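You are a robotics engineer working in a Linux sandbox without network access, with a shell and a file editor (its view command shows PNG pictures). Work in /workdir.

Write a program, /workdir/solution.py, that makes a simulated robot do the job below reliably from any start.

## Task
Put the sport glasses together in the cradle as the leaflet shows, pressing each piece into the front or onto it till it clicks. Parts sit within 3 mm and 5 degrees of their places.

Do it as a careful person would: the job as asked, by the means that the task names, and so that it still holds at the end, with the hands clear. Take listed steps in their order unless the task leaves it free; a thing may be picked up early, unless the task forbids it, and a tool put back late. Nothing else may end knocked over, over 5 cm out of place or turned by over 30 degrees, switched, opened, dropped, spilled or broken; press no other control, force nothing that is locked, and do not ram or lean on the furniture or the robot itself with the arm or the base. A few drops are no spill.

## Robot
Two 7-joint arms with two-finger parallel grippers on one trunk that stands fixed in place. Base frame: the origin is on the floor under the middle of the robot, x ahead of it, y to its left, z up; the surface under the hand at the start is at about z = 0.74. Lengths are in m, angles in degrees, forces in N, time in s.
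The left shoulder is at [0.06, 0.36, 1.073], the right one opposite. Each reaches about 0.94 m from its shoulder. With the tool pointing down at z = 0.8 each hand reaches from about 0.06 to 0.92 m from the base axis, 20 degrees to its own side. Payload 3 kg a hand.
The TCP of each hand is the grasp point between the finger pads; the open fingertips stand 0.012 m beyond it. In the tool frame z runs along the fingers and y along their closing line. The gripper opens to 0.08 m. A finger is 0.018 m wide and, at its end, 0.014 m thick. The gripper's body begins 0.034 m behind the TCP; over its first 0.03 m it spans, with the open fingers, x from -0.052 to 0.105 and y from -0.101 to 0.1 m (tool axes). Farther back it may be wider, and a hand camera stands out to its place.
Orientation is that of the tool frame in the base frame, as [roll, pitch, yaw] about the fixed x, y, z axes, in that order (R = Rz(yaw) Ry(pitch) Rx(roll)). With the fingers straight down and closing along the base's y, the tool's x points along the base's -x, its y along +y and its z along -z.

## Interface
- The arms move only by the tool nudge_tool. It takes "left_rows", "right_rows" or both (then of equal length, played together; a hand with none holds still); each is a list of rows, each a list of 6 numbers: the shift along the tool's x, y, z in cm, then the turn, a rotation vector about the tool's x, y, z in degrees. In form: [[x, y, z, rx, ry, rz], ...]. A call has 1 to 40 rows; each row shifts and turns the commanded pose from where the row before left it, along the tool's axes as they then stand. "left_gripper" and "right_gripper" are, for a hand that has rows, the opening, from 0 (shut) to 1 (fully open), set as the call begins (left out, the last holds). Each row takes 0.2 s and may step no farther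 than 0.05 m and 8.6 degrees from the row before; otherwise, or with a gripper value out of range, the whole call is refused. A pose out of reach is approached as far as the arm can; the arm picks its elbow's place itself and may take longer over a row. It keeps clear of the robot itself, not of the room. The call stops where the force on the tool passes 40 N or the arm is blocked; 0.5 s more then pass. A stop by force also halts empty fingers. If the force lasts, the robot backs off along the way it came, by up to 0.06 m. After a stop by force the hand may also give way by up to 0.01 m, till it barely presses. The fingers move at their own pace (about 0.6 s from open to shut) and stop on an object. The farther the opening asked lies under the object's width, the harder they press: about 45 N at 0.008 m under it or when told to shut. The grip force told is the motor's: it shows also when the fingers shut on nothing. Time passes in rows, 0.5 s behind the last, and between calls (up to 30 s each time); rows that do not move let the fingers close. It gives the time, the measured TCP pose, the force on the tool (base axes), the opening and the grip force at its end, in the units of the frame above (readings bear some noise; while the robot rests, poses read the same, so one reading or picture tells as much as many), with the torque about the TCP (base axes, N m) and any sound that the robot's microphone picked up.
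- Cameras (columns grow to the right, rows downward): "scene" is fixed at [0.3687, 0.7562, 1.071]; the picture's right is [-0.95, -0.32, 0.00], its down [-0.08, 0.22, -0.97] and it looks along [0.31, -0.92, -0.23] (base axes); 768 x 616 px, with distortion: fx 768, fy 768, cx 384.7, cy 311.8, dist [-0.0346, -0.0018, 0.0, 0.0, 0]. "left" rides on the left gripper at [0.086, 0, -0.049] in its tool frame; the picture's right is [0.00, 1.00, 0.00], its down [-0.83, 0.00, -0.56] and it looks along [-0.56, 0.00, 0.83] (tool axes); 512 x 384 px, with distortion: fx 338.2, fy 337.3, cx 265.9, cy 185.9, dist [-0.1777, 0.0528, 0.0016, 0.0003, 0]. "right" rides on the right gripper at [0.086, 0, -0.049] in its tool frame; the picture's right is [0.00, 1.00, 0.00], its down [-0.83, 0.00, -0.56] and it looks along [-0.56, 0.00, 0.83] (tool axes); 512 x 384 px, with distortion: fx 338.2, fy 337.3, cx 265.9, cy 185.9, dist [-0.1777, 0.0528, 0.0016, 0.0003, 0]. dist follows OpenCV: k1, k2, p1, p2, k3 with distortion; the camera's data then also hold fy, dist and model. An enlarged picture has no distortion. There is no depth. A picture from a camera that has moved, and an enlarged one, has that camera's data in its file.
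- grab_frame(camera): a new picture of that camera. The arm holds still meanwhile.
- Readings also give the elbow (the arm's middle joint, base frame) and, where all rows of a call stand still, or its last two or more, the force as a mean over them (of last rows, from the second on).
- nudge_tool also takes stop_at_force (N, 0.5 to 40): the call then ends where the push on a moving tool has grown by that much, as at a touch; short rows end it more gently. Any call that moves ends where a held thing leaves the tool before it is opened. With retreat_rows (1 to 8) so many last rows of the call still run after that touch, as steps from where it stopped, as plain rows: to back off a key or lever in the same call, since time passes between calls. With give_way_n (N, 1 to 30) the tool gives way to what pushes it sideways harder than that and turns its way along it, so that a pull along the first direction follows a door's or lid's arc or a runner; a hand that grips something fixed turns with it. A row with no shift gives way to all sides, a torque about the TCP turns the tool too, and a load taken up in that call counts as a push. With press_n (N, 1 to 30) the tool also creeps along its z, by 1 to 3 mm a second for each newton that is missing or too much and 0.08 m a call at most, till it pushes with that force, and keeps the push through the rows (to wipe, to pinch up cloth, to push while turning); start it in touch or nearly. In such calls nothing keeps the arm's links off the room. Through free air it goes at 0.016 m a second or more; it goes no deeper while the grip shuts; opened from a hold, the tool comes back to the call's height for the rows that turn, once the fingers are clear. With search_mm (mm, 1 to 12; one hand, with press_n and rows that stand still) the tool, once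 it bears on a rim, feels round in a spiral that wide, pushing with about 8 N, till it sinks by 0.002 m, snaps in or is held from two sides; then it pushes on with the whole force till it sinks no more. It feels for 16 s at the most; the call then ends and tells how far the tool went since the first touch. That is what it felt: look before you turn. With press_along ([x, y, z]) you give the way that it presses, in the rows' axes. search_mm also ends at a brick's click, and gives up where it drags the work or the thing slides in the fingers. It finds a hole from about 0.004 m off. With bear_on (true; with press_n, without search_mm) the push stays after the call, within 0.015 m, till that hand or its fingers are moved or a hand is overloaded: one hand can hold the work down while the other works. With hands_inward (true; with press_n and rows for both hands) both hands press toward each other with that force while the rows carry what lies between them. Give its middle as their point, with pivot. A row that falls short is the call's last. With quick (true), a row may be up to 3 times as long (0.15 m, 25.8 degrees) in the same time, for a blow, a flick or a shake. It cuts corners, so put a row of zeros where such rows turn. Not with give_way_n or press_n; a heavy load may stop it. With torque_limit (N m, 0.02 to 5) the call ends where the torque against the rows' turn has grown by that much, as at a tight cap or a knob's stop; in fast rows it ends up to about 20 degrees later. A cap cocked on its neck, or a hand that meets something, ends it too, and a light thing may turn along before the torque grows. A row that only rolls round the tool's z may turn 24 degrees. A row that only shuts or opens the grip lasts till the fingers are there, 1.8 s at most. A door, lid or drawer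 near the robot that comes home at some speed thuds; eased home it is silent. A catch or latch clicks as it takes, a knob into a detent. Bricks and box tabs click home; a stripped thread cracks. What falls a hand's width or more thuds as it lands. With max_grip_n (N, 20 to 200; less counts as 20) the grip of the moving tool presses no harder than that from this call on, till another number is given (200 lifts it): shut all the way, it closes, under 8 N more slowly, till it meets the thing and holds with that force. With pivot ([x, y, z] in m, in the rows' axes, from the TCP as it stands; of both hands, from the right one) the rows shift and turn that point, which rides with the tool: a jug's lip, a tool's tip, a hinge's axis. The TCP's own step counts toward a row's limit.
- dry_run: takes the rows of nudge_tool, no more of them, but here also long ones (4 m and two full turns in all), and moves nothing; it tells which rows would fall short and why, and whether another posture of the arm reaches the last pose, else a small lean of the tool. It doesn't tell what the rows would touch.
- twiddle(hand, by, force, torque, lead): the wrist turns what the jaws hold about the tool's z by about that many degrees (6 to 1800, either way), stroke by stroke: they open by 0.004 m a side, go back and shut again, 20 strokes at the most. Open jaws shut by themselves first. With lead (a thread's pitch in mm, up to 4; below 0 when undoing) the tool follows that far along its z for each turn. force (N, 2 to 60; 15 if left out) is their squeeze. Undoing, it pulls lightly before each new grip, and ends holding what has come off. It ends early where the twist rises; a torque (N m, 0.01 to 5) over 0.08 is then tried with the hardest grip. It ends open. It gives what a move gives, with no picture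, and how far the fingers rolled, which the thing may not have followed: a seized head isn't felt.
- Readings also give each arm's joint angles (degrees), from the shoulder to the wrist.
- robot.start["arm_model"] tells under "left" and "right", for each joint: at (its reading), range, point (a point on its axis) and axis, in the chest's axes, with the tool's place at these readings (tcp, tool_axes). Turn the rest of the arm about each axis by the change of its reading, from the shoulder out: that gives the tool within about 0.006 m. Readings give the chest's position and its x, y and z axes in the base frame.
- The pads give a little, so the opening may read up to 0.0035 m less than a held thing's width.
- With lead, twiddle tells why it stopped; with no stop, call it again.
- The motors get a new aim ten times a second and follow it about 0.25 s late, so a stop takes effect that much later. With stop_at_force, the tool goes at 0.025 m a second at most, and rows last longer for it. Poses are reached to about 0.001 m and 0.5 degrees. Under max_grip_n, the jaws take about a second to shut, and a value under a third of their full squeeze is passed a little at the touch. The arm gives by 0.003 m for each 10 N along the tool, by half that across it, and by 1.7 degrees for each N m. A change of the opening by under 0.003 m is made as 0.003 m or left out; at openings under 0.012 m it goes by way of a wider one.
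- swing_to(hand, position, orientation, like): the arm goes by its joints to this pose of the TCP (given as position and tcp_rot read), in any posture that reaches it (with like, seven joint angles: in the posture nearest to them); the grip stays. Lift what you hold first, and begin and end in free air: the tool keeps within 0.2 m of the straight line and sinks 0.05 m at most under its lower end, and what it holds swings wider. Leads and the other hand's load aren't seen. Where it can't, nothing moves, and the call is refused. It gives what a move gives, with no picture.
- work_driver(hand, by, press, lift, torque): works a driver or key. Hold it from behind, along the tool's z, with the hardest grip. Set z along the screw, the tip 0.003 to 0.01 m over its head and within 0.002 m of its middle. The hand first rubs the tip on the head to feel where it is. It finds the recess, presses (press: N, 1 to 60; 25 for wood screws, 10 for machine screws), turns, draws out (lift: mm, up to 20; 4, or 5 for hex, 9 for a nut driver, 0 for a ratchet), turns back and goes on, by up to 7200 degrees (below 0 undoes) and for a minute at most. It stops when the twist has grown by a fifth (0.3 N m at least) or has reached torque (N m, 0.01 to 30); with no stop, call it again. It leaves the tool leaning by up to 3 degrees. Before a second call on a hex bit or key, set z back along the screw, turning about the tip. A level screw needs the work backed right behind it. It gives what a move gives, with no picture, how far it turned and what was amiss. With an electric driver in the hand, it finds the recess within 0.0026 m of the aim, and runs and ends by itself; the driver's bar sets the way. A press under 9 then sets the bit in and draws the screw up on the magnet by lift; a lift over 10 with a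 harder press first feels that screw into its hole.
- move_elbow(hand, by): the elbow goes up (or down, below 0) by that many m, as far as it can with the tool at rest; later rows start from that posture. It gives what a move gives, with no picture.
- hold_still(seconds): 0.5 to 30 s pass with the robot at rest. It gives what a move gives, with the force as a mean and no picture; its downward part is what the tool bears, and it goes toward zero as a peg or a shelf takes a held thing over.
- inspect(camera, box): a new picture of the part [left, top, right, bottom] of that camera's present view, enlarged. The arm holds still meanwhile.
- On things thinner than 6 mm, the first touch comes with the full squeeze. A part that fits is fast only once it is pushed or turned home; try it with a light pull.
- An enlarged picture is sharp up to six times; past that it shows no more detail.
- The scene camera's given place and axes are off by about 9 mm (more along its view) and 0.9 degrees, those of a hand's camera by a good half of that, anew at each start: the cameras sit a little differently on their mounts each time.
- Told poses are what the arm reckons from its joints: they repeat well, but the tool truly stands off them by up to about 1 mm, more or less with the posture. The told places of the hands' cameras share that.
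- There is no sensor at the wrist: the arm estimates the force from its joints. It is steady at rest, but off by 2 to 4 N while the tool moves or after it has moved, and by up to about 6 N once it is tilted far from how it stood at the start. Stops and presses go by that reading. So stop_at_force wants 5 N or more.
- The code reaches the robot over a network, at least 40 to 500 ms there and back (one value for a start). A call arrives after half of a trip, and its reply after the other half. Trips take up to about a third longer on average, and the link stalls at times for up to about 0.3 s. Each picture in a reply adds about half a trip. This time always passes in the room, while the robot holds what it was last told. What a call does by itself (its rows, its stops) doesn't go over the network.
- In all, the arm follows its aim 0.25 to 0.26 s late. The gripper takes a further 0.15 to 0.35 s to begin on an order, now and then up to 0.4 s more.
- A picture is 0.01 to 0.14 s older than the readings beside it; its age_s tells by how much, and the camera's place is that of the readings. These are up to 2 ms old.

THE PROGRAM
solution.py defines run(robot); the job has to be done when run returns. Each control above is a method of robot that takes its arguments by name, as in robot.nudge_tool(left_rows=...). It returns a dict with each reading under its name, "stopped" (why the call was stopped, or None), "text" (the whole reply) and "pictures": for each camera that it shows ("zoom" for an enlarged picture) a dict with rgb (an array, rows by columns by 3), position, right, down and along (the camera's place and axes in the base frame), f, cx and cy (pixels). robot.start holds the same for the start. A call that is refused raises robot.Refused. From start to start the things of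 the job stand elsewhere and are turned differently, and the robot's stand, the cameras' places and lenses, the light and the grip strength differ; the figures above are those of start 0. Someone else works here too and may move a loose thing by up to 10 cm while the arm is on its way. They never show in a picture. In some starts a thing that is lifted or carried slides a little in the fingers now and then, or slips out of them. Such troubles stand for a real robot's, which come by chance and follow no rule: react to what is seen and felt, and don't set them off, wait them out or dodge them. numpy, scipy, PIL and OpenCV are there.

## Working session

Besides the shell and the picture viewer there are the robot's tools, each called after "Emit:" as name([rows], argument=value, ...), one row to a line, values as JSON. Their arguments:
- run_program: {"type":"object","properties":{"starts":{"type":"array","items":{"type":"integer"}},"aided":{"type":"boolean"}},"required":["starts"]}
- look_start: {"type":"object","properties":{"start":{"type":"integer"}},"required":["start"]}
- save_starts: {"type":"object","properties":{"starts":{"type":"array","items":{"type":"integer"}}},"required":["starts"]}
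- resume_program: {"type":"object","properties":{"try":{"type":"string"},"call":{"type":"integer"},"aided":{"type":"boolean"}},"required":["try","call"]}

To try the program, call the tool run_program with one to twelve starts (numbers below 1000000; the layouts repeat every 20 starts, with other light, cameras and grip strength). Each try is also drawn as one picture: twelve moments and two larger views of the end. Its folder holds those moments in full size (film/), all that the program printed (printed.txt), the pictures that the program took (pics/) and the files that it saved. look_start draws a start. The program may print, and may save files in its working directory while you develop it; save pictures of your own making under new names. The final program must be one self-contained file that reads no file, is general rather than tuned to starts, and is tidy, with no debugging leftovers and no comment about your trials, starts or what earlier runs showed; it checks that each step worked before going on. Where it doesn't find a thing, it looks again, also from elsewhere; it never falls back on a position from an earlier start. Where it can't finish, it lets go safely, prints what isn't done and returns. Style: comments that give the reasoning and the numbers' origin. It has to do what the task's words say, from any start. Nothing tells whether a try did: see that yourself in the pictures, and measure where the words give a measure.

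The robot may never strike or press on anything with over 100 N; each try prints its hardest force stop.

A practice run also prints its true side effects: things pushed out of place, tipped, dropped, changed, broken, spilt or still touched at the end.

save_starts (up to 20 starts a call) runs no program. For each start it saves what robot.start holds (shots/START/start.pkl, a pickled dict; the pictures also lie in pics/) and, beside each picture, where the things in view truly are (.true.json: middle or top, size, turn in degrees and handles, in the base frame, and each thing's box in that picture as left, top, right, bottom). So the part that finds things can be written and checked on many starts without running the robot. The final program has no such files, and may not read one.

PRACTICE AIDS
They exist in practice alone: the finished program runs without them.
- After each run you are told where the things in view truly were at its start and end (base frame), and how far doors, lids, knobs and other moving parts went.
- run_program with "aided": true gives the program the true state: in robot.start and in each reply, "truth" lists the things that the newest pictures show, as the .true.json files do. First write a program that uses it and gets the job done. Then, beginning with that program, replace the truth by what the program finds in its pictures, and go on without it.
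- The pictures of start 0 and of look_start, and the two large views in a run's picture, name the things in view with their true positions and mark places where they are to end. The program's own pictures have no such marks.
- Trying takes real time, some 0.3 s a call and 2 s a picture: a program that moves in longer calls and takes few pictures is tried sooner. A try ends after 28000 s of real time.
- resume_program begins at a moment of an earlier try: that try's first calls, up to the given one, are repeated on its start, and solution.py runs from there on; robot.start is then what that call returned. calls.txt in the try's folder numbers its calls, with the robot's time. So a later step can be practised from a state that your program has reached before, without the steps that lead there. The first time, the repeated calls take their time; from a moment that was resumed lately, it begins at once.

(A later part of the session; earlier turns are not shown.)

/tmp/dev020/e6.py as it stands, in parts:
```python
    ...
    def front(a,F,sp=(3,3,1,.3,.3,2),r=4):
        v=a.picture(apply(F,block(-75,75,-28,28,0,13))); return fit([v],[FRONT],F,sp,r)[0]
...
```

Emit:
run_program(starts=[101,102,103,104,105,106,107,109,111,112,113,114])

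```text
start 101: the program ran to its end; ended at 1591 s after 985 calls; force stops 0; side effects: none; picture: runs/027_start101/film.png
truly, at the start (base frame, m): frame front middle [0.812, 0.248, 0.767], turned -92.0 degrees; left mirror lens middle [0.695, 0.222, 0.764], turned -92.0 degrees; nose pad middle [0.522, 0.306, 0.753], turned -151.0 degrees; brow pad middle [0.627, -0.001, 0.753], turned -39.0 degrees; side shield middle [0.713, -0.15, 0.772], turned -92.0 degrees; left sport temple middle [0.793, -0.146, 0.816], turned -92.0 degrees; ear grip middle [0.533, -0.126, 0.753], turned 82.0 degrees; right mirror lens middle [0.697, 0.306, 0.764], turned -92.0 degrees; nose pad middle [0.5, 0.082, 0.745], turned 161.0 degrees; brow pad middle [0.613, 0.133, 0.753], turned 94.0 degrees; side shield middle [0.716, -0.064, 0.772], turned -92.0 degrees; right sport temple middle [0.795, -0.072, 0.816], turned -92.0 degrees; ear grip middle [0.487, -0.076, 0.744], turned -102.0 degrees; brown mailer left inner wall middle [0.637, -0.24, 0.741], turned to 0.0 degrees (shut 90.0, open 0.0); brown mailer left wall top middle [0.636, -0.275, 0.741], turned to 0.0 degrees (shut 90.0, open 0.0); brown mailer left outer wall middle [0.635, -0.31, 0.741], turned to -0.0 degrees (shut 90.0, open 0.0)
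truly, at the end (base frame, m): frame front middle [0.714, 0.078, 0.769], turned -93.0 degrees; left mirror lens middle [0.709, 0.041, 0.766], turned -93.0 degrees; nose pad middle [0.71, 0.089, 0.774], turned 87.0 degrees; brow pad middle [0.735, 0.043, 0.774], turned -93.0 degrees; side shield middle [0.702, 0.008, 0.789], turned -94.0 degrees; left sport temple middle [0.724, 0.01, 0.833], turned -93.0 degrees; ear grip middle [0.721, 0.014, 0.889], turned -93.0 degrees; right mirror lens middle [0.713, 0.115, 0.766], turned -93.0 degrees; nose pad middle [0.708, 0.067, 0.774], turned 87.0 degrees; brow pad middle [0.739, 0.11, 0.774], turned 87.0 degrees; side shield middle [0.71, 0.149, 0.789], turned -93.0 degrees; right sport temple middle [0.732, 0.145, 0.833], turned -93.0 degrees; ear grip middle [0.728, 0.141, 0.889], turned 87.0 degrees
truly, parts that move: brown mailer left inner wall turns from 90 (shut) to 0 (open) degrees: 0 at the start, 0 to 0 on the way, 0 at the end; brown mailer left wall top turns from 90 (shut) to 0 (open) degrees: 0 at the start, 0 to 0 on the way, 0 at the end; brown mailer left outer wall turns from 90 (shut) to 0 (open) degrees: -0 at the start, -0 to -0 on the way, -0 at the end; brown mailer left lid wing turns from 90 (shut) to 0 (open) degrees: 0 at the start, 0 to 0 on the way, 0 at the end; brown mailer left back ear turns from 90 (shut) to 0 (open) degrees: 0 at the start, 0 to 0 on the way, 0 at the end; brown mailer lid turns from 90 (shut) to 0 (open) degrees: -0 at the start, -0 to -0 on the way, -0 at the end; brown mailer left front ear turns from 90 (shut) to 0 (open) degrees: -0 at the start, -0 to -0 on the way, -0 at the end
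Trying again: the brow pad is not where it was

start 102: the program ran to its end; ended at 1552 s after 964 calls; force stops 0; side effects: none; picture: runs/027_start102/film.png
truly, at the start (base frame, m): frame front middle [0.791, 0.183, 0.767], turned -97.0 degrees; left mirror lens middle [0.673, 0.168, 0.764], turned -97.0 degrees; nose pad middle [0.549, -0.048, 0.753], turned -24.0 degrees; brow pad middle [0.482, -0.112, 0.753], turned 178.0 degrees; side shield middle [0.659, -0.204, 0.772], turned -97.0 degrees; left sport temple middle [0.738, -0.207, 0.816], turned -97.0 degrees; ear grip middle [0.781, -0.156, 0.753], turned 75.0 degrees; right mirror lens middle [0.683, 0.252, 0.764], turned -97.0 degrees; nose pad middle [0.699, 0.205, 0.753], turned 21.0 degrees; brow pad middle [0.481, 0.0, 0.753], turned -81.0 degrees; side shield middle [0.669, -0.118, 0.772], turned -97.0 degrees; right sport temple middle [0.747, -0.133, 0.816], turned -97.0 degrees; ear grip middle [0.571, -0.136, 0.753], turned -128.0 degrees; brown mailer left inner wall middle [0.575, -0.287, 0.741], turned to 0.0 degrees (shut 90.0, open 0.0); brown mailer left wall top middle [0.571, -0.321, 0.741], turned to 0.0 degrees (shut 90.0, open 0.0); brown mailer left front ear middle [0.477, -0.354, 0.741], turned to -0.0 degrees (shut 90.0, open 0.0)
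truly, at the end (base frame, m): frame front middle [0.676, 0.024, 0.769], turned -97.0 degrees; left mirror lens middle [0.669, -0.013, 0.766], turned -98.0 degrees; nose pad middle [0.67, 0.013, 0.774], turned 83.0 degrees; brow pad middle [0.704, 0.054, 0.774], turned -98.0 degrees; side shield middle [0.66, -0.045, 0.789], turned -97.0 degrees; left sport temple middle [0.682, -0.045, 0.833], turned -97.0 degrees; ear grip middle [0.678, -0.041, 0.889], turned -97.0 degrees; right mirror lens middle [0.678, 0.061, 0.766], turned -98.0 degrees; nose pad middle [0.673, 0.035, 0.774], turned 83.0 degrees; brow pad middle [0.695, -0.013, 0.774], turned -97.0 degrees; side shield middle [0.678, 0.095, 0.789], turned -99.0 degrees; right sport temple middle [0.699, 0.089, 0.833], turned -97.0 degrees; ear grip middle [0.695, 0.085, 0.889], turned 83.0 degrees
truly, parts that move: brown mailer left inner wall turns from 90 (shut) to 0 (open) degrees: 0 at the start, 0 to 0 on the way, 0 at the end; brown mailer left wall top turns from 90 (shut) to 0 (open) degrees: 0 at the start, 0 to 0 on the way, 0 at the end; brown mailer left front ear turns from 90 (shut) to 0 (open) degrees: -0 at the start, -0 to -0 on the way, -0 at the end; brown mailer left lid wing turns from 90 (shut) to 0 (open) degrees: 0 at the start, 0 to 0 on the way, 0 at the end; brown mailer left back ear turns from 90 (shut) to 0 (open) degrees: 0 at the start, 0 to 0 on the way, 0 at the end
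Trying again: the nose pad is not where it was

start 103: the program ran to its end; ended at 1469 s after 914 calls; force stops 0; side effects: none; picture: runs/027_start103/film.png
truly, at the start (base frame, m): frame front middle [0.691, 0.15, 0.767], turned -93.0 degrees; left mirror lens middle [0.573, 0.127, 0.764], turned -93.0 degrees; nose pad middle [0.502, -0.067, 0.753], turned -35.0 degrees; brow pad middle [0.462, -0.011, 0.753], turned -68.0 degrees; side shield middle [0.581, -0.245, 0.772], turned -93.0 degrees; left sport temple middle [0.661, -0.244, 0.816], turned -93.0 degrees; ear grip middle [0.405, -0.098, 0.753], turned -53.0 degrees; right mirror lens middle [0.578, 0.212, 0.764], turned -93.0 degrees; nose pad middle [0.639, 0.255, 0.744], turned -121.0 degrees; brow pad middle [0.696, -0.118, 0.753], turned -64.0 degrees; side shield middle [0.586, -0.159, 0.772], turned -93.0 degrees; right sport temple middle [0.665, -0.169, 0.816], turned -93.0 degrees; ear grip middle [0.639, -0.333, 0.744], turned 71.0 degrees; brown mailer left back ear middle [0.587, -0.416, 0.741], turned to 0.0 degrees (shut 90.0, open 0.0); brown mailer left outer wall middle [0.498, -0.402, 0.741], turned to -0.0 degrees (shut 90.0, open 0.0); brown mailer left wall top middle [0.5, -0.367, 0.741], turned to 0.0 degrees (shut 90.0, open 0.0)
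truly, at the end (base frame, m): frame front middle [0.585, -0.016, 0.769], turned -93.0 degrees; left mirror lens middle [0.58, -0.053, 0.766], turned -93.0 degrees; nose pad middle [0.579, -0.027, 0.774], turned 87.0 degrees; brow pad middle [0.609, 0.017, 0.774], turned -93.0 degrees; side shield middle [0.574, -0.086, 0.789], turned -93.0 degrees; left sport temple middle [0.596, -0.084, 0.833], turned -92.0 degrees; ear grip middle [0.592, -0.08, 0.889], turned -93.0 degrees; right mirror lens middle [0.584, 0.021, 0.766], turned -93.0 degrees; nose pad middle [0.58, -0.005, 0.774], turned 87.0 degrees; brow pad middle [0.606, -0.051, 0.774], turned -92.0 degrees; side shield middle [0.581, 0.055, 0.789], turned -93.0 degrees; right sport temple middle [0.602, 0.051, 0.833], turned -94.0 degrees; ear grip middle [0.598, 0.047, 0.889], turned 88.0 degrees
truly, parts that move: brown mailer left back ear turns from 90 (shut) to 0 (open) degrees: 0 at the start, 0 to 0 on the way, 0 at the end; brown mailer left outer wall turns from 90 (shut) to 0 (open) degrees: -0 at the start, -0 to -0 on the way, -0 at the end; brown mailer left wall top turns from 90 (shut) to 0 (open) degrees: 0 at the start, 0 to 0 on the way, 0 at the end; brown mailer left inner wall turns from 90 (shut) to 0 (open) degrees: 0 at the start, 0 to 0 on the way, 0 at the end; left temple of the red display sunglasses turns from 88 (shut) to 0 (open) degrees: 88.1 at the start, 88.1 to 88.1 on the way, 88.1 at the end; brown mailer left lid wing turns from 90 (shut) to 0 (open) degrees: 0 at the start, 0 to 0 on the way, 0 at the end

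start 104: the program ran to its end; ended at 2116 s after 1088 calls; force stops 0; side effects: none; picture: runs/027_start104/film.png
truly, at the start (base frame, m): frame front middle [0.636, 0.267, 0.767], turned -92.0 degrees; left mirror lens middle [0.519, 0.241, 0.764], turned -92.0 degrees; nose pad middle [0.685, 0.001, 0.744], turned -84.0 degrees; brow pad middle [0.416, -0.212, 0.746], turned -154.0 degrees; side shield middle [0.539, -0.13, 0.772], turned -92.0 degrees; left sport temple middle [0.618, -0.127, 0.816], turned -92.0 degrees; right mirror lens middle [0.522, 0.326, 0.764], turned -92.0 degrees; brow pad middle [0.619, -0.022, 0.753], turned -3.0 degrees; side shield middle [0.541, -0.044, 0.772], turned -92.0 degrees; right sport temple middle [0.62, -0.052, 0.816], turned -92.0 degrees; ear grip middle [0.622, -0.182, 0.749], turned -92.0 degrees; brown mailer left lid wing middle [0.561, -0.277, 0.741], turned to 0.0 degrees (shut 90.0, open 0.0); brown mailer left back ear middle [0.472, -0.299, 0.741], turned to 0.0 degrees (shut 90.0, open 0.0); brown mailer lid middle [0.599, -0.381, 0.741], turned to -0.0 degrees (shut 90.0, open 0.0); brown mailer back wall middle [0.515, -0.412, 0.741], turned to -0.0 degrees (shut 90.0, open 0.0); brown mailer left outer wall middle [0.385, -0.321, 0.741], turned to -0.0 degrees (shut 90.0, open 0.0)
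truly, at the end (base frame, m): frame front middle [0.536, 0.098, 0.769], turned -93.0 degrees; left mirror lens middle [0.532, 0.061, 0.766], turned -93.0 degrees; nose pad middle [0.531, 0.087, 0.774], turned 87.0 degrees; brow pad middle [0.558, 0.063, 0.774], turned -93.0 degrees; side shield middle [0.526, 0.028, 0.789], turned -92.0 degrees; left sport temple middle [0.548, 0.03, 0.833], turned -92.0 degrees; ear grip middle [0.549, 0.161, 0.889], turned 88.0 degrees; right mirror lens middle [0.535, 0.135, 0.766], turned -93.0 degrees; nose pad middle [0.532, 0.109, 0.774], turned -93.0 degrees; brow pad middle [0.561, 0.131, 0.774], turned -93.0 degrees; side shield middle [0.532, 0.169, 0.789], turned -93.0 degrees; right sport temple middle [0.554, 0.165, 0.833], turned -93.0 degrees; ear grip middle [0.544, 0.034, 0.889], turned -92.0 degrees
truly, parts that move: brown mailer left lid wing turns from 90 (shut) to 0 (open) degrees: 0 at the start, 0 to 0 on the way, 0 at the end; brown mailer left back ear turns from 90 (shut) to 0 (open) degrees: 0 at the start, 0 to 0 on the way, 0 at the end; brown mailer lid turns from 90 (shut) to 0 (open) degrees: -0 at the start, -0 to -0 on the way, -0 at the end; brown mailer back wall turns from 90 (shut) to 0 (open) degrees: -0 at the start, -0 to -0 on the way, -0 at the end; brown mailer left outer wall turns from 90 (shut) to 0 (open) degrees: -0 at the start, -0 to -0 on the way, -0 at the end; brown mailer left inner wall turns from 90 (shut) to 0 (open) degrees: 0 at the start, 0 to 0 on the way, 0 at the end; brown mailer left wall top turns from 90 (shut) to 0 (open) degrees: 0 at the start, 0 to 0 on the way, -0 at the end; brown mailer tuck flap turns from 90 (shut) to 0 (open) degrees: -0 at the start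, -0 to -0 on the way, -0 at the end
Trying again: the front did not go in
Trying again: the fingers met something over the nose pad
Trying again: the nose pad is not where it was

start 105: the program ran to its end; ended at 1648 s after 937 calls; force stops 0; side effects: none; picture: runs/027_start105/film.png
truly, at the start (base frame, m): frame front middle [0.738, 0.117, 0.767], turned -97.0 degrees; left mirror lens middle [0.62, 0.102, 0.764], turned -97.0 degrees; nose pad middle [0.754, -0.094, 0.753], turned 0.0 degrees; brow pad middle [0.699, -0.137, 0.753], turned -100.0 degrees; side shield middle [0.606, -0.27, 0.772], turned -97.0 degrees; left sport temple middle [0.685, -0.274, 0.816], turned -97.0 degrees; ear grip middle [0.538, 0.033, 0.753], turned 8.0 degrees; right mirror lens middle [0.63, 0.186, 0.764], turned -97.0 degrees; nose pad middle [0.574, 0.226, 0.753], turned 40.0 degrees; brow pad middle [0.516, -0.089, 0.753], turned -21.0 degrees; side shield middle [0.616, -0.184, 0.772], turned -97.0 degrees; right sport temple middle [0.694, -0.199, 0.816], turned -97.0 degrees; ear grip middle [0.722, -0.279, 0.753], turned 44.0 degrees; nose rest middle [0.692, 0.326, 0.776], turned -97.0 degrees; nose rest middle [0.752, 0.319, 0.776], turned -97.0 degrees; nose rest middle [0.812, 0.312, 0.776], turned -97.0 degrees
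truly, at the end (base frame, m): frame front middle [0.625, -0.043, 0.769], turned -98.0 degrees; left mirror lens middle [0.617, -0.079, 0.766], turned -98.0 degrees; nose pad middle [0.619, -0.053, 0.774], turned -98.0 degrees; brow pad middle [0.644, -0.08, 0.774], turned -98.0 degrees; side shield middle [0.608, -0.112, 0.789], turned -98.0 degrees; left sport temple middle [0.63, -0.112, 0.833], turned -97.0 degrees; ear grip middle [0.627, -0.107, 0.889], turned -98.0 degrees; right mirror lens middle [0.628, -0.006, 0.766], turned -98.0 degrees; nose pad middle [0.622, -0.031, 0.774], turned 82.0 degrees; brow pad middle [0.653, -0.012, 0.774], turned -99.0 degrees; side shield middle [0.628, 0.028, 0.789], turned -98.0 degrees; right sport temple middle [0.65, 0.022, 0.833], turned -99.0 degrees; ear grip middle [0.645, 0.019, 0.889], turned 82.0 degrees
truly, parts that move: brown mailer left inner wall turns from 90 (shut) to 0 (open) degrees: 0 at the start, 0 to 0 on the way, 0 at the end; brown mailer left lid wing turns from 90 (shut) to 0 (open) degrees: 0 at the start, 0 to 0 on the way, 0 at the end; brown mailer left back ear turns from 90 (shut) to 0 (open) degrees: 0 at the start, 0 to 0 on the way, 0 at the end; brown mailer left wall top turns from 90 (shut) to 0 (open) degrees: 0 at the start, 0 to 0 on the way, 0 at the end

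start 106: the program ran to its end; ended at 1386 s after 849 calls; force stops 0; side effects: none; picture: runs/027_start106/film.png
truly, at the start (base frame, m): frame front middle [0.723, 0.263, 0.767], turned -91.0 degrees; left mirror lens middle [0.606, 0.236, 0.764], turned -91.0 degrees; nose pad middle [0.436, 0.211, 0.753], turned -3.0 degrees; brow pad middle [0.431, -0.175, 0.751], turned -49.0 degrees; side shield middle [0.627, -0.135, 0.772], turned -91.0 degrees; left sport temple middle [0.707, -0.132, 0.816], turned -91.0 degrees; ear grip middle [0.662, -0.128, 0.753], turned 71.0 degrees; right mirror lens middle [0.608, 0.321, 0.764], turned -91.0 degrees; nose pad middle [0.703, 0.095, 0.753], turned -33.0 degrees; brow pad middle [0.504, -0.162, 0.753], turned -172.0 degrees; side shield middle [0.629, -0.049, 0.772], turned -91.0 degrees; right sport temple middle [0.709, -0.057, 0.816], turned -91.0 degrees; ear grip middle [0.46, -0.018, 0.753], turned -74.0 degrees; brown mailer left wall top middle [0.551, -0.261, 0.741], turned to 0.0 degrees (shut 90.0, open 0.0); brown mailer left back ear middle [0.639, -0.306, 0.741], turned to 0.0 degrees (shut 90.0, open 0.0); brown mailer left inner wall middle [0.552, -0.226, 0.741], turned to 0.0 degrees (shut 90.0, open 0.0)
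truly, at the end (base frame, m): frame front middle [0.625, 0.093, 0.769], turned -93.0 degrees; left mirror lens middle [0.621, 0.056, 0.766], turned -93.0 degrees; nose pad middle [0.621, 0.105, 0.774], turned -92.0 degrees; brow pad middle [0.647, 0.058, 0.774], turned -93.0 degrees; side shield middle [0.615, 0.023, 0.789], turned -93.0 degrees; left sport temple middle [0.637, 0.025, 0.833], turned -92.0 degrees; ear grip middle [0.639, 0.156, 0.889], turned 88.0 degrees; right mirror lens middle [0.624, 0.131, 0.766], turned -93.0 degrees; nose pad middle [0.62, 0.083, 0.774], turned -93.0 degrees; brow pad middle [0.65, 0.126, 0.774], turned -93.0 degrees; side shield middle [0.622, 0.164, 0.789], turned -93.0 degrees; right sport temple middle [0.643, 0.16, 0.833], turned -93.0 degrees; ear grip middle [0.633, 0.029, 0.889], turned -92.0 degrees
truly, parts that move: brown mailer left wall top turns from 90 (shut) to 0 (open) degrees: 0 at the start, 0 to 0 on the way, -0 at the end; brown mailer left back ear turns from 90 (shut) to 0 (open) degrees: 0 at the start, 0 to 0 on the way, -0 at the end; brown mailer left inner wall turns from 90 (shut) to 0 (open) degrees: 0 at the start, 0 to 0 on the way, -0 at the end; brown mailer left outer wall turns from 90 (shut) to 0 (open) degrees: -0 at the start, -0 to -0 on the way, -0 at the end; brown mailer left front ear turns from 90 (shut) to 0 (open) degrees: -0 at the start, -0 to -0 on the way, -0 at the end; brown mailer left lid wing turns from 90 (shut) to 0 (open) degrees: 0 at the start, 0 to 0 on the way, 0 at the end

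start 107: the program ran to its end; ended at 1497 s after 920 calls; force stops 0; side effects: none; picture: runs/027_start107/film.png
truly, at the start (base frame, m): frame front middle [0.763, 0.226, 0.767], turned -85.0 degrees; left mirror lens middle [0.65, 0.186, 0.764], turned -85.0 degrees; nose pad middle [0.758, -0.034, 0.753], turned 19.0 degrees; brow pad middle [0.608, -0.119, 0.753], turned -122.0 degrees; side shield middle [0.712, -0.18, 0.772], turned -85.0 degrees; left sport temple middle [0.791, -0.168, 0.816], turned -85.0 degrees; ear grip middle [0.711, -0.158, 0.753], turned 127.0 degrees; right mirror lens middle [0.643, 0.271, 0.764], turned -85.0 degrees; nose pad middle [0.602, 0.013, 0.753], turned -23.0 degrees; brow pad middle [0.634, -0.313, 0.747], turned 164.0 degrees; side shield middle [0.705, -0.095, 0.772], turned -85.0 degrees; right sport temple middle [0.784, -0.093, 0.816], turned -85.0 degrees; ear grip middle [0.741, 0.086, 0.753], turned -53.0 degrees; brown mailer left inner wall middle [0.618, -0.319, 0.741], turned to 0.0 degrees (shut 90.0, open 0.0); brown mailer left front ear middle [0.53, -0.398, 0.741], turned to -0.0 degrees (shut 90.0, open 0.0); brown mailer left wall top middle [0.619, -0.353, 0.741], turned to 0.0 degrees (shut 90.0, open 0.0)
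truly, at the end (base frame, m): frame front middle [0.683, 0.046, 0.769], turned -84.0 degrees; left mirror lens middle [0.684, 0.009, 0.766], turned -84.0 degrees; nose pad middle [0.677, 0.056, 0.774], turned -84.0 degrees; brow pad middle [0.703, 0.082, 0.774], turned -84.0 degrees; side shield middle [0.683, -0.025, 0.789], turned -83.0 degrees; left sport temple middle [0.705, -0.02, 0.833], turned -84.0 degrees; ear grip middle [0.7, -0.016, 0.889], turned -84.0 degrees; right mirror lens middle [0.676, 0.082, 0.766], turned -84.0 degrees; nose pad middle [0.679, 0.034, 0.774], turned 96.0 degrees; brow pad middle [0.71, 0.014, 0.774], turned -84.0 degrees; side shield middle [0.668, 0.115, 0.789], turned -85.0 degrees; right sport temple middle [0.69, 0.115, 0.833], turned -84.0 degrees; ear grip middle [0.687, 0.11, 0.889], turned 96.0 degrees
truly, parts that move: brown mailer left inner wall turns from 90 (shut) to 0 (open) degrees: 0 at the start, 0 to 0 on the way, -0 at the end; brown mailer left front ear turns from 90 (shut) to 0 (open) degrees: -0 at the start, -0 to -0 on the way, -0 at the end; brown mailer left wall top turns from 90 (shut) to 0 (open) degrees: 0 at the start, 0 to 0 on the way, -0 at the end; brown mailer left outer wall turns from 90 (shut) to 0 (open) degrees: -0 at the start, -0 to -0 on the way, 0 at the end; brown mailer left back ear turns from 90 (shut) to 0 (open) degrees: 0 at the start, 0 to 0 on the way, 0 at the end

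start 109: the program ran to its end; ended at 2017 s after 1021 calls; force stops 0; side effects: none; picture: runs/027_start109/film.png
truly, at the start (base frame, m): frame front middle [0.69, 0.118, 0.767], turned -94.0 degrees; left mirror lens middle [0.572, 0.098, 0.764], turned -94.0 degrees; nose pad middle [0.427, 0.058, 0.753], turned -5.0 degrees; brow pad middle [0.572, -0.242, 0.753], turned -172.0 degrees; side shield middle [0.572, -0.274, 0.772], turned -94.0 degrees; left sport temple middle [0.652, -0.275, 0.816], turned -94.0 degrees; ear grip middle [0.468, 0.053, 0.753], turned -75.0 degrees; right mirror lens middle [0.578, 0.182, 0.764], turned -94.0 degrees; nose pad middle [0.646, -0.019, 0.753], turned 13.0 degrees; brow pad middle [0.456, -0.241, 0.753], turned 28.0 degrees; side shield middle [0.579, -0.188, 0.772], turned -94.0 degrees; right sport temple middle [0.658, -0.2, 0.816], turned -94.0 degrees; ear grip middle [0.592, -0.352, 0.746], turned 54.0 degrees; brown mailer left front ear middle [0.423, -0.42, 0.741], turned to -0.0 degrees (shut 90.0, open 0.0); brown mailer left inner wall middle [0.531, -0.373, 0.741], turned to 0.0 degrees (shut 90.0, open 0.0); brown mailer left wall top middle [0.521, -0.405, 0.741], turned to 0.0 degrees (shut 90.0, open 0.0)
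truly, at the end (base frame, m): frame front middle [0.581, -0.046, 0.769], turned -94.0 degrees; left mirror lens middle [0.576, -0.083, 0.766], turned -94.0 degrees; nose pad middle [0.577, -0.035, 0.774], turned -94.0 degrees; brow pad middle [0.602, -0.082, 0.774], turned -94.0 degrees; side shield middle [0.569, -0.116, 0.789], turned -94.0 degrees; left sport temple middle [0.591, -0.115, 0.833], turned -94.0 degrees; ear grip middle [0.587, -0.111, 0.889], turned -94.0 degrees; right mirror lens middle [0.581, -0.009, 0.766], turned -94.0 degrees; nose pad middle [0.575, -0.057, 0.774], turned 86.0 degrees; brow pad middle [0.607, -0.014, 0.774], turned -94.0 degrees; side shield middle [0.579, 0.025, 0.789], turned -95.0 degrees; right sport temple middle [0.6, 0.02, 0.833], turned -95.0 degrees; ear grip middle [0.596, 0.016, 0.889], turned 86.0 degrees
truly, parts that move: brown mailer left front ear turns from 90 (shut) to 0 (open) degrees: -0 at the start, -0 to -0 on the way, -0 at the end; brown mailer left inner wall turns from 90 (shut) to 0 (open) degrees: 0 at the start, 0 to 0 on the way, 0 at the end; brown mailer left wall top turns from 90 (shut) to 0 (open) degrees: 0 at the start, 0 to 0 on the way, 0 at the end; brown mailer left lid wing turns from 90 (shut) to 0 (open) degrees: 0 at the start, 0 to 0 on the way, 0 at the end; brown mailer left back ear turns from 90 (shut) to 0 (open) degrees: 0 at the start, 0 to 0 on the way, 0 at the end; brown mailer left outer wall turns from 90 (shut) to 0 (open) degrees: -0 at the start, -0 to -0 on the way, -0 at the end
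Trying again: the front did not go in

start 111: the program ran to its end; ended at 1741 s after 1143 calls; force stops 0; side effects: none; picture: runs/027_start111/film.png
truly, at the start (base frame, m): frame front middle [0.803, 0.229, 0.767], turned -92.0 degrees; left mirror lens middle [0.686, 0.204, 0.764], turned -92.0 degrees; nose pad middle [0.536, 0.285, 0.753], turned 17.0 degrees; brow pad middle [0.782, -0.271, 0.744], turned -118.0 degrees; side shield middle [0.701, -0.167, 0.772], turned -92.0 degrees; left sport temple middle [0.78, -0.165, 0.816], turned -92.0 degrees; ear grip middle [0.821, 0.03, 0.753], turned -12.0 degrees; right mirror lens middle [0.689, 0.289, 0.764], turned -92.0 degrees; nose pad middle [0.782, 0.068, 0.753], turned 29.0 degrees; brow pad middle [0.837, -0.27, 0.744], turned 103.0 degrees; side shield middle [0.704, -0.081, 0.772], turned -92.0 degrees; right sport temple middle [0.783, -0.09, 0.816], turned -92.0 degrees; ear grip middle [0.631, 0.167, 0.753], turned 114.0 degrees; brown mailer left inner wall middle [0.624, -0.257, 0.741], turned to 0.0 degrees (shut 90.0, open 0.0); brown mailer left wall top middle [0.622, -0.292, 0.741], turned to 0.0 degrees (shut 90.0, open 0.0); brown mailer left outer wall middle [0.621, -0.326, 0.741], turned to -0.0 degrees (shut 90.0, open 0.0)
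truly, at the end (base frame, m): frame front middle [0.701, 0.06, 0.769], turned -92.0 degrees; left mirror lens middle [0.697, 0.023, 0.766], turned -92.0 degrees; nose pad middle [0.696, 0.071, 0.774], turned 89.0 degrees; brow pad middle [0.723, 0.026, 0.774], turned -91.0 degrees; side shield middle [0.691, -0.01, 0.789], turned -93.0 degrees; left sport temple middle [0.713, -0.008, 0.833], turned -92.0 degrees; ear grip middle [0.713, 0.124, 0.889], turned 88.0 degrees; right mirror lens middle [0.699, 0.098, 0.766], turned -92.0 degrees; nose pad middle [0.696, 0.049, 0.774], turned -91.0 degrees; brow pad middle [0.725, 0.094, 0.774], turned -91.0 degrees; side shield middle [0.696, 0.131, 0.789], turned -92.0 degrees; right sport temple middle [0.717, 0.127, 0.833], turned -92.0 degrees; ear grip middle [0.71, -0.004, 0.889], turned -94.0 degrees
truly, parts that move: brown mailer left inner wall turns from 90 (shut) to 0 (open) degrees: 0 at the start, 0 to 0 on the way, 0 at the end; brown mailer left wall top turns from 90 (shut) to 0 (open) degrees: 0 at the start, 0 to 0 on the way, 0 at the end; brown mailer left outer wall turns from 90 (shut) to 0 (open) degrees: -0 at the start, -0 to -0 on the way, -0 at the end; brown mailer left lid wing turns from 90 (shut) to 0 (open) degrees: 0 at the start, 0 to 0 on the way, 0 at the end; brown mailer left back ear turns from 90 (shut) to 0 (open) degrees: 0 at the start, 0 to 0 on the way, 0 at the end; brown mailer lid turns from 90 (shut) to 0 (open) degrees: -0 at the start, -0 to -0 on the way, -0 at the end
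Trying again: the ear grip can't be looked at

start 112: the program ran to its end; ended at 1774 s after 1051 calls; force stops 0; side effects: none; picture: runs/027_start112/film.png
truly, at the start (base frame, m): frame front middle [0.713, 0.247, 0.767], turned -89.0 degrees; left mirror lens middle [0.597, 0.216, 0.764], turned -89.0 degrees; nose pad middle [0.636, 0.258, 0.753], turned -26.0 degrees; brow pad middle [0.602, -0.105, 0.753], turned 153.0 degrees; side shield middle [0.633, -0.154, 0.772], turned -89.0 degrees; left sport temple middle [0.712, -0.147, 0.816], turned -89.0 degrees; ear grip middle [0.625, -0.185, 0.753], turned -35.0 degrees; right mirror lens middle [0.596, 0.3, 0.764], turned -89.0 degrees; nose pad middle [0.478, 0.264, 0.753], turned 31.0 degrees; brow pad middle [0.489, 0.144, 0.753], turned 165.0 degrees; side shield middle [0.631, -0.068, 0.772], turned -89.0 degrees; right sport temple middle [0.711, -0.073, 0.816], turned -89.0 degrees; ear grip middle [0.718, 0.099, 0.753], turned -82.0 degrees; brown mailer left inner wall middle [0.561, -0.248, 0.741], turned to 0.0 degrees (shut 90.0, open 0.0); brown mailer left wall top middle [0.561, -0.283, 0.741], turned to 0.0 degrees (shut 90.0, open 0.0); brown mailer left outer wall middle [0.562, -0.317, 0.741], turned to -0.0 degrees (shut 90.0, open 0.0)
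truly, at the end (base frame, m): frame front middle [0.624, 0.073, 0.769], turned -91.0 degrees; left mirror lens middle [0.621, 0.035, 0.766], turned -90.0 degrees; nose pad middle [0.619, 0.084, 0.774], turned -89.0 degrees; brow pad middle [0.647, 0.038, 0.774], turned -90.0 degrees; side shield middle [0.616, 0.002, 0.789], turned -90.0 degrees; left sport temple middle [0.638, 0.005, 0.833], turned -90.0 degrees; ear grip middle [0.635, 0.136, 0.889], turned 90.0 degrees; right mirror lens middle [0.621, 0.11, 0.766], turned -91.0 degrees; nose pad middle [0.619, 0.062, 0.774], turned 89.0 degrees; brow pad middle [0.648, 0.106, 0.774], turned -90.0 degrees; side shield middle [0.617, 0.143, 0.789], turned -91.0 degrees; right sport temple middle [0.639, 0.14, 0.833], turned -91.0 degrees; ear grip middle [0.634, 0.009, 0.889], turned -90.0 degrees
truly, parts that move: brown mailer left inner wall turns from 90 (shut) to 0 (open) degrees: 0 at the start, 0 to 0 on the way, 0 at the end; brown mailer left wall top turns from 90 (shut) to 0 (open) degrees: 0 at the start, 0 to 0 on the way, 0 at the end; brown mailer left outer wall turns from 90 (shut) to 0 (open) degrees: -0 at the start, -0 to -0 on the way, -0 at the end; brown mailer left lid wing turns from 90 (shut) to 0 (open) degrees: 0 at the start, 0 to 0 on the way, 0 at the end; brown mailer left back ear turns from 90 (shut) to 0 (open) degrees: 0 at the start, 0 to 0 on the way, 0 at the end
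Trying again: the temple did not click

start 113: the program ran to its end; ended at 2171 s after 1102 calls; force stops 0; side effects: none; picture: runs/027_start113/film.png
truly, at the start (base frame, m): frame front middle [0.757, 0.081, 0.767], turned -93.0 degrees; left mirror lens middle [0.64, 0.057, 0.764], turned -93.0 degrees; nose pad middle [0.579, 0.047, 0.753], turned 34.0 degrees; brow pad middle [0.812, -0.221, 0.744], turned -77.0 degrees; side shield middle [0.652, -0.314, 0.772], turned -93.0 degrees; left sport temple middle [0.731, -0.313, 0.816], turned -93.0 degrees; ear grip middle [0.572, -0.01, 0.753], turned 150.0 degrees; right mirror lens middle [0.644, 0.142, 0.764], turned -93.0 degrees; nose pad middle [0.459, 0.144, 0.749], turned 177.0 degrees; brow pad middle [0.422, -0.334, 0.744], turned -85.0 degrees; side shield middle [0.656, -0.228, 0.772], turned -93.0 degrees; right sport temple middle [0.735, -0.238, 0.816], turned -93.0 degrees; ear grip middle [0.757, -0.079, 0.753], turned 19.0 degrees; brown mailer left inner wall middle [0.574, -0.403, 0.741], turned to 0.0 degrees (shut 90.0, open 0.0); brown mailer left wall top middle [0.572, -0.438, 0.741], turned to 0.0 degrees (shut 90.0, open 0.0); brown mailer left front ear middle [0.481, -0.477, 0.741], turned to -0.0 degrees (shut 90.0, open 0.0)
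truly, at the end (base frame, m): frame front middle [0.654, -0.087, 0.769], turned -93.0 degrees; left mirror lens middle [0.649, -0.124, 0.766], turned -93.0 degrees; nose pad middle [0.649, -0.098, 0.774], turned -93.0 degrees; brow pad middle [0.676, -0.122, 0.774], turned 87.0 degrees; side shield middle [0.643, -0.157, 0.789], turned -93.0 degrees; left sport temple middle [0.665, -0.155, 0.833], turned -93.0 degrees; ear grip middle [0.661, -0.151, 0.889], turned -93.0 degrees; right mirror lens middle [0.653, -0.05, 0.766], turned -93.0 degrees; nose pad middle [0.65, -0.076, 0.774], turned -93.0 degrees; brow pad middle [0.679, -0.054, 0.774], turned 87.0 degrees; side shield middle [0.65, -0.016, 0.789], turned -94.0 degrees; right sport temple middle [0.672, -0.02, 0.833], turned -93.0 degrees; ear grip middle [0.668, -0.024, 0.889], turned 87.0 degrees
truly, parts that move: brown mailer left inner wall turns from 90 (shut) to 0 (open) degrees: 0 at the start, 0 to 0 on the way, 0 at the end; brown mailer left wall top turns from 90 (shut) to 0 (open) degrees: 0 at the start, 0 to 0 on the way, 0 at the end; brown mailer left front ear turns from 90 (shut) to 0 (open) degrees: -0 at the start, -0 to -0 on the way, -0 at the end; left temple of the red display sunglasses turns from 88 (shut) to 0 (open) degrees: 88.1 at the start, 88.1 to 88.1 on the way, 88.1 at the end; brown mailer left lid wing turns from 90 (shut) to 0 (open) degrees: 0 at the start, 0 to 0 on the way, 0 at the end; brown mailer left back ear turns from 90 (shut) to 0 (open) degrees: 0 at the start, 0 to 0 on the way, 0 at the end

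start 114: the program ran to its end; ended at 1606 s after 900 calls; force stops 0; side effects: none; picture: runs/027_start114/film.png
truly, at the start (base frame, m): frame front middle [0.736, 0.294, 0.767], turned -86.0 degrees; left mirror lens middle [0.623, 0.256, 0.764], turned -86.0 degrees; nose pad middle [0.658, 0.314, 0.753], turned 33.0 degrees; brow pad middle [0.551, 0.198, 0.753], turned -133.0 degrees; side shield middle [0.68, -0.112, 0.772], turned -86.0 degrees; left sport temple middle [0.759, -0.1, 0.816], turned -86.0 degrees; ear grip middle [0.515, 0.066, 0.753], turned -19.0 degrees; right mirror lens middle [0.616, 0.34, 0.764], turned -86.0 degrees; nose pad middle [0.551, 0.338, 0.753], turned 16.0 degrees; brow pad middle [0.552, -0.207, 0.747], turned 39.0 degrees; side shield middle [0.674, -0.026, 0.772], turned -86.0 degrees; right sport temple middle [0.753, -0.026, 0.816], turned -86.0 degrees; ear grip middle [0.78, 0.152, 0.753], turned -76.0 degrees; brown mailer left back ear middle [0.627, -0.288, 0.741], turned to 0.0 degrees (shut 90.0, open 0.0); brown mailer left inner wall middle [0.518, -0.242, 0.741], turned to 0.0 degrees (shut 90.0, open 0.0); brown mailer left wall top middle [0.529, -0.275, 0.741], turned to 0.0 degrees (shut 90.0, open 0.0)
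truly, at the end (base frame, m): frame front middle [0.657, 0.114, 0.769], turned -83.0 degrees; left mirror lens middle [0.658, 0.077, 0.766], turned -83.0 degrees; nose pad middle [0.651, 0.125, 0.774], turned 97.0 degrees; brow pad middle [0.676, 0.151, 0.774], turned 96.0 degrees; side shield middle [0.658, 0.043, 0.789], turned -84.0 degrees; left sport temple middle [0.679, 0.049, 0.833], turned -83.0 degrees; ear grip middle [0.675, 0.052, 0.889], turned -84.0 degrees; right mirror lens middle [0.65, 0.151, 0.766], turned -84.0 degrees; nose pad middle [0.653, 0.103, 0.774], turned 97.0 degrees; brow pad middle [0.684, 0.083, 0.774], turned -83.0 degrees; side shield middle [0.642, 0.183, 0.789], turned -84.0 degrees; right sport temple middle [0.664, 0.183, 0.833], turned -83.0 degrees; ear grip middle [0.66, 0.178, 0.889], turned 97.0 degrees
truly, parts that move: brown mailer left back ear turns from 90 (shut) to 0 (open) degrees: 0 at the start, 0 to 0 on the way, 0 at the end; brown mailer left inner wall turns from 90 (shut) to 0 (open) degrees: 0 at the start, 0 to 0 on the way, 0 at the end; brown mailer left wall top turns from 90 (shut) to 0 (open) degrees: 0 at the start, 0 to 0 on the way, -0 at the end; brown mailer left outer wall turns from 90 (shut) to 0 (open) degrees: -0 at the start, -0 to -0 on the way, 0 at the end; brown mailer left lid wing turns from 90 (shut) to 0 (open) degrees: 0 at the start, 0 to 0 on the way, 0 at the end
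```

```bash
cd /workdir; md5sum solution.py; ls runs | tail -14; ls runs/027_start114 runs/027_start114/film; ls runs/027_start114/pics | tail -4; for d in runs/027_*; do echo "$d: $(tr '\n' '|' < $d/printed.txt)"; done
```

```text
009c9150cb47fedff214682c45c81bbc  solution.py
026_start7
026_start8
027_start101
027_start102
027_start103
027_start104
027_start105
027_start106
027_start107
027_start109
027_start111
027_start112
027_start113
027_start114
runs/027_start114:
calls.txt
film
film.png
pics
printed.txt
solution.py

runs/027_start114/film:
00_0s.png
01_52s.png
02_99s.png
03_150s.png
04_249s.png
05_387s.png
06_589s.png
07_768s.png
08_953s.png
09_1113s.png
10_1371s.png
11_1606s.png
958_right.json
958_right.png
962_zoom.json
962_zoom.png
runs/027_start101: Trying again: the brow pad is not where it was|
runs/027_start102: Trying again: the nose pad is not where it was|
runs/027_start103: 
runs/027_start104: Trying again: the front did not go in|Trying again: the fingers met something over the nose pad|Trying again: the nose pad is not where it was|
runs/027_start105: 
runs/027_start106: 
runs/027_start107: 
runs/027_start109: Trying again: the front did not go in|
runs/027_start111: Trying again: the ear grip can't be looked at|
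runs/027_start112: Trying again: the temple did not click|
runs/027_start113: 
runs/027_start114: 
```

View /workdir/runs/027_start114/film.png

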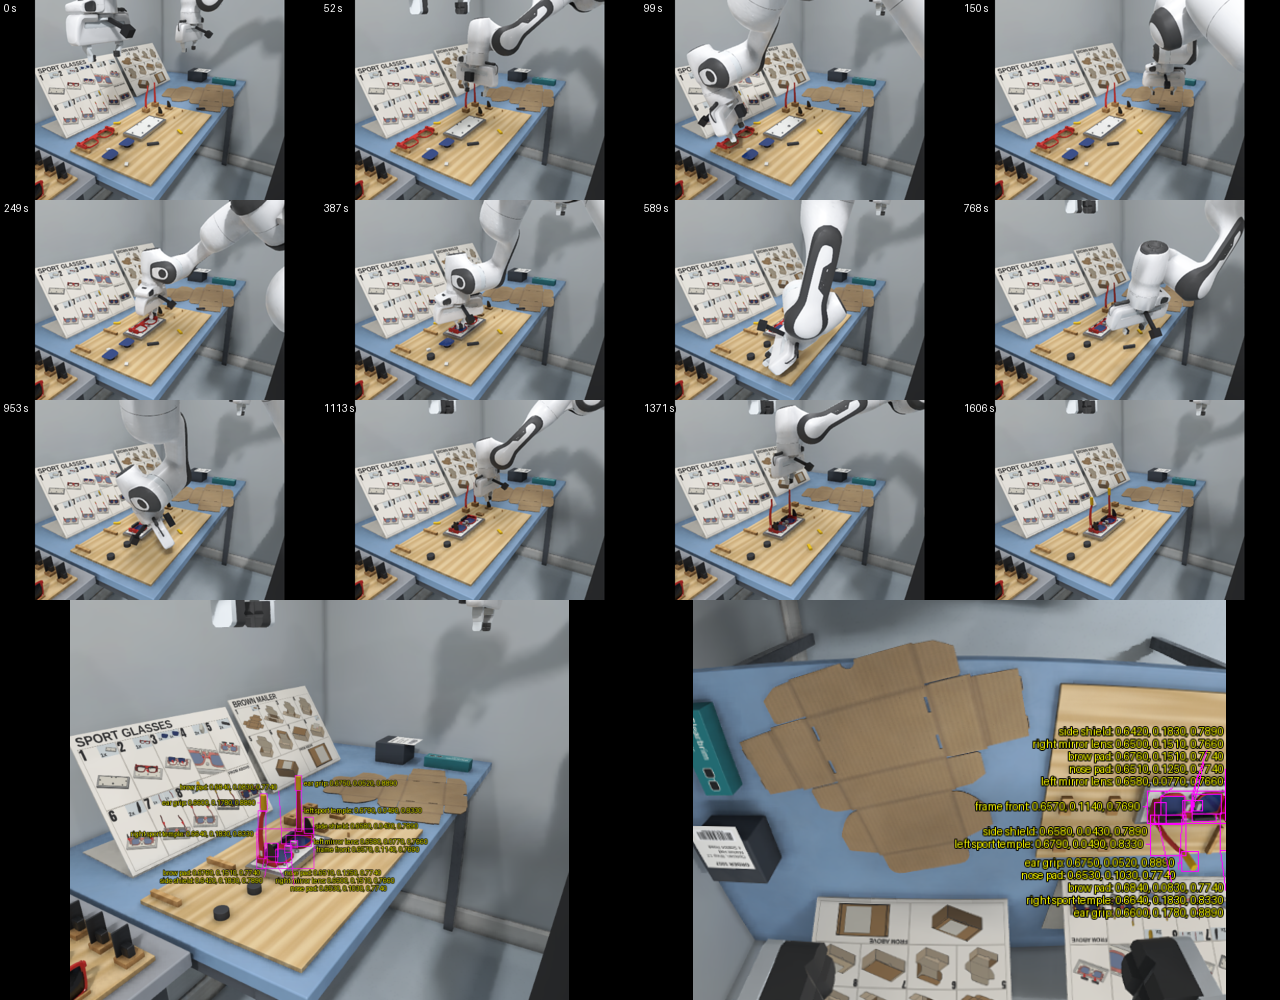

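```bash
cd /workdir; cat > dev/judge27.py <<'EOF'
import numpy as np
# start: front, L lens, R lens, shield, shield, L temple, R temple | end: front(x,y,yaw), then 12 pieces (x,y,yaw)
D={
101:("812 248 695 222 697 306 713 -150 716 -64 793 -146 795 -72","714 78 -93 709 41 -93 710 89 87 735 43 -93 702 8 -94 724 10 -93 721 14 -93 713 115 -93 708 67 87 739 110 87 710 149 -93 732 145 -93 728 141 87"),
102:("791 183 673 168 683 252 659 -204 669 -118 738 -207 747 -133","676 24 -97 669 -13 -98 670 13 83 704 54 -98 660 -45 -97 682 -45 -97 678 -41 -97 678 61 -98 673 35 83 695 -13 -97 678 95 -99 699 89 -97 695 85 83"),
103:("691 150 573 127 578 212 581 -245 586 -159 661 -244 665 -169","585 -16 -93 580 -53 -93 579 -27 87 609 17 -93 574 -86 -93 596 -84 -92 592 -80 -93 584 21 -93 580 -5 87 606 -51 -92 581 55 -93 602 51 -94 598 47 88"),
104:("636 267 519 241 522 326 539 -130 541 -44 618 -127 620 -52","536 98 -93 532 61 -93 531 87 87 558 63 -93 526 28 -92 548 30 -92 549 161 88 535 135 -93 532 109 -93 561 131 -93 532 169 -93 554 165 -93 544 34 -92"),
105:("738 117 620 102 630 186 606 -270 616 -184 685 -274 694 -199","625 -43 -98 617 -79 -98 619 -53 -98 644 -80 -98 608 -112 -98 630 -112 -97 627 -107 -98 628 -6 -98 622 -31 82 653 -12 -99 628 28 -98 650 22 -99 645 19 82"),
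106:("723 263 606 236 608 321 627 -135 629 -49 707 -132 709 -57","625 93 -93 621 56 -93 621 105 -92 647 58 -93 615 23 -93 637 25 -92 639 156 88 624 131 -93 620 83 -93 650 126 -93 622 164 -93 643 160 -93 633 29 -92"),
107:("763 226 650 186 643 271 712 -180 705 -95 791 -168 784 -93","683 46 -84 684 9 -84 677 56 -84 703 82 -84 683 -25 -83 705 -20 -84 700 -16 -84 676 82 -84 679 34 96 710 14 -84 668 115 -85 690 115 -84 687 110 96"),
109:("690 118 572 98 578 182 572 -274 579 -188 652 -275 658 -200","581 -46 -94 576 -83 -94 577 -35 -94 602 -82 -94 569 -116 -94 591 -115 -94 587 -111 -94 581 -9 -94 575 -57 86 607 -14 -94 579 25 -95 600 20 -95 596 16 86"),
111:("803 229 686 204 689 289 701 -167 704 -81 780 -165 783 -90","701 60 -92 697 23 -92 696 71 89 723 26 -91 691 -10 -93 713 -8 -92 713 124 88 699 98 -92 696 49 -91 725 94 -91 696 131 -92 717 127 -92 710 -4 -94"),
112:("713 247 597 216 596 300 633 -154 631 -68 712 -147 711 -73","624 73 -91 621 35 -90 619 84 -89 647 38 -90 616 2 -90 638 5 -90 635 136 90 621 110 -91 619 62 89 648 106 -90 617 143 -91 639 140 -91 634 9 -90"),
113:("757 81 640 57 644 142 652 -314 656 -228 731 -313 735 -238","654 -87 -93 649 -124 -93 649 -98 -93 676 -122 87 643 -157 -93 665 -155 -93 661 -151 -93 653 -50 -93 650 -76 -93 679 -54 87 650 -16 -94 672 -20 -93 668 -24 87"),
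114:("736 294 623 256 616 340 680 -112 674 -26 759 -100 753 -26","657 114 -83 658 77 -83 651 125 97 676 151 96 658 43 -84 679 49 -83 675 52 -84 650 151 -84 653 103 97 684 83 -83 642 183 -84 664 183 -83 660 178 97")}
K=np.array([(-172.3,99.8),(-142.5,-16.3),(-227.5,-16.3),(228,13.7),(142,13.7),(222.2,93),(147.5,93)])@(1,1j)
S=np.array([s*u+1j*v for u,v in((37.2,-2.9),(11,-4.95),(34,23.3),(70.5,-7.4),(67.7,14.6),(63.6,10.6)) for s in(1,-1)])
for n,(a,b) in D.items():
    P=np.array(a.split(),float).reshape(-1,2)@(1,1j); E=np.array(b.split(),float).reshape(-1,3); Q=E[:,:2]@(1,1j)
    r=np.sum((P-P.mean())*np.conj(K-K.mean())); r/=abs(r); f=(Q[0]-P.mean())/r+K.mean()-3j
    q=(Q[1:]-Q[0])/np.exp(1j*np.radians(E[0,2])); d=abs(q[:,None]-S)
    print(n,'front off first place: u %.1f v %.1f yaw %.1f'%(f.real,f.imag,E[0,2]-np.degrees(np.angle(r))),'| pieces: worst %.1f mm, %.0f deg, seats used %d'%(d.min(1).max(),abs((E[1:,2]-E[0,2]+90)%180-90).max(),len(set(d.argmin(1)))))
EOF
python3 dev/judge27.py
python3 - <<'EOF'
import glob,cv2,numpy as np,re
T=[]
for d in sorted(glob.glob('/workdir/runs/027_*')):
    f=max(glob.glob(d+'/pics/*_zoom.png'),key=lambda s:int(re.search(r'(\d+)_zoom',s).group(1)))
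    im=cv2.resize(cv2.imread(f),(440,330),interpolation=cv2.INTER_AREA); cv2.putText(im,d[-3:],(6,24),0,.8,(0,255,0),2); T.append(im)
cv2.imwrite('/workdir/v/ends27.png',np.vstack([np.hstack(T[i:i+4]) for i in(0,4,8)]))
EOF
```

```text
101 front off first place: u 0.3 v 4.4 yaw -1.2 | pieces: worst 1.1 mm, 1 deg, seats used 12
102 front off first place: u -0.2 v 0.9 yaw -0.2 | pieces: worst 1.2 mm, 2 deg, seats used 12
103 front off first place: u -0.6 v 1.0 yaw 0.4 | pieces: worst 1.1 mm, 1 deg, seats used 12
104 front off first place: u -0.1 v 1.5 yaw -1.4 | pieces: worst 1.1 mm, 1 deg, seats used 12
105 front off first place: u 0.5 v 3.0 yaw -1.2 | pieces: worst 1.1 mm, 1 deg, seats used 12
106 front off first place: u -0.1 v 3.0 yaw -1.6 | pieces: worst 1.1 mm, 1 deg, seats used 12
107 front off first place: u -0.0 v 1.3 yaw 1.0 | pieces: worst 0.7 mm, 1 deg, seats used 12
109 front off first place: u -0.1 v 1.3 yaw 0.5 | pieces: worst 0.8 mm, 1 deg, seats used 12
111 front off first place: u 0.9 v 1.8 yaw 0.3 | pieces: worst 1.1 mm, 2 deg, seats used 12
112 front off first place: u 0.6 v 5.4 yaw -1.9 | pieces: worst 1.0 mm, 2 deg, seats used 12
113 front off first place: u 0.7 v 1.8 yaw -0.2 | pieces: worst 0.6 mm, 1 deg, seats used 12
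114 front off first place: u 1.1 v 4.4 yaw 2.7 | pieces: worst 0.9 mm, 1 deg, seats used 12
```

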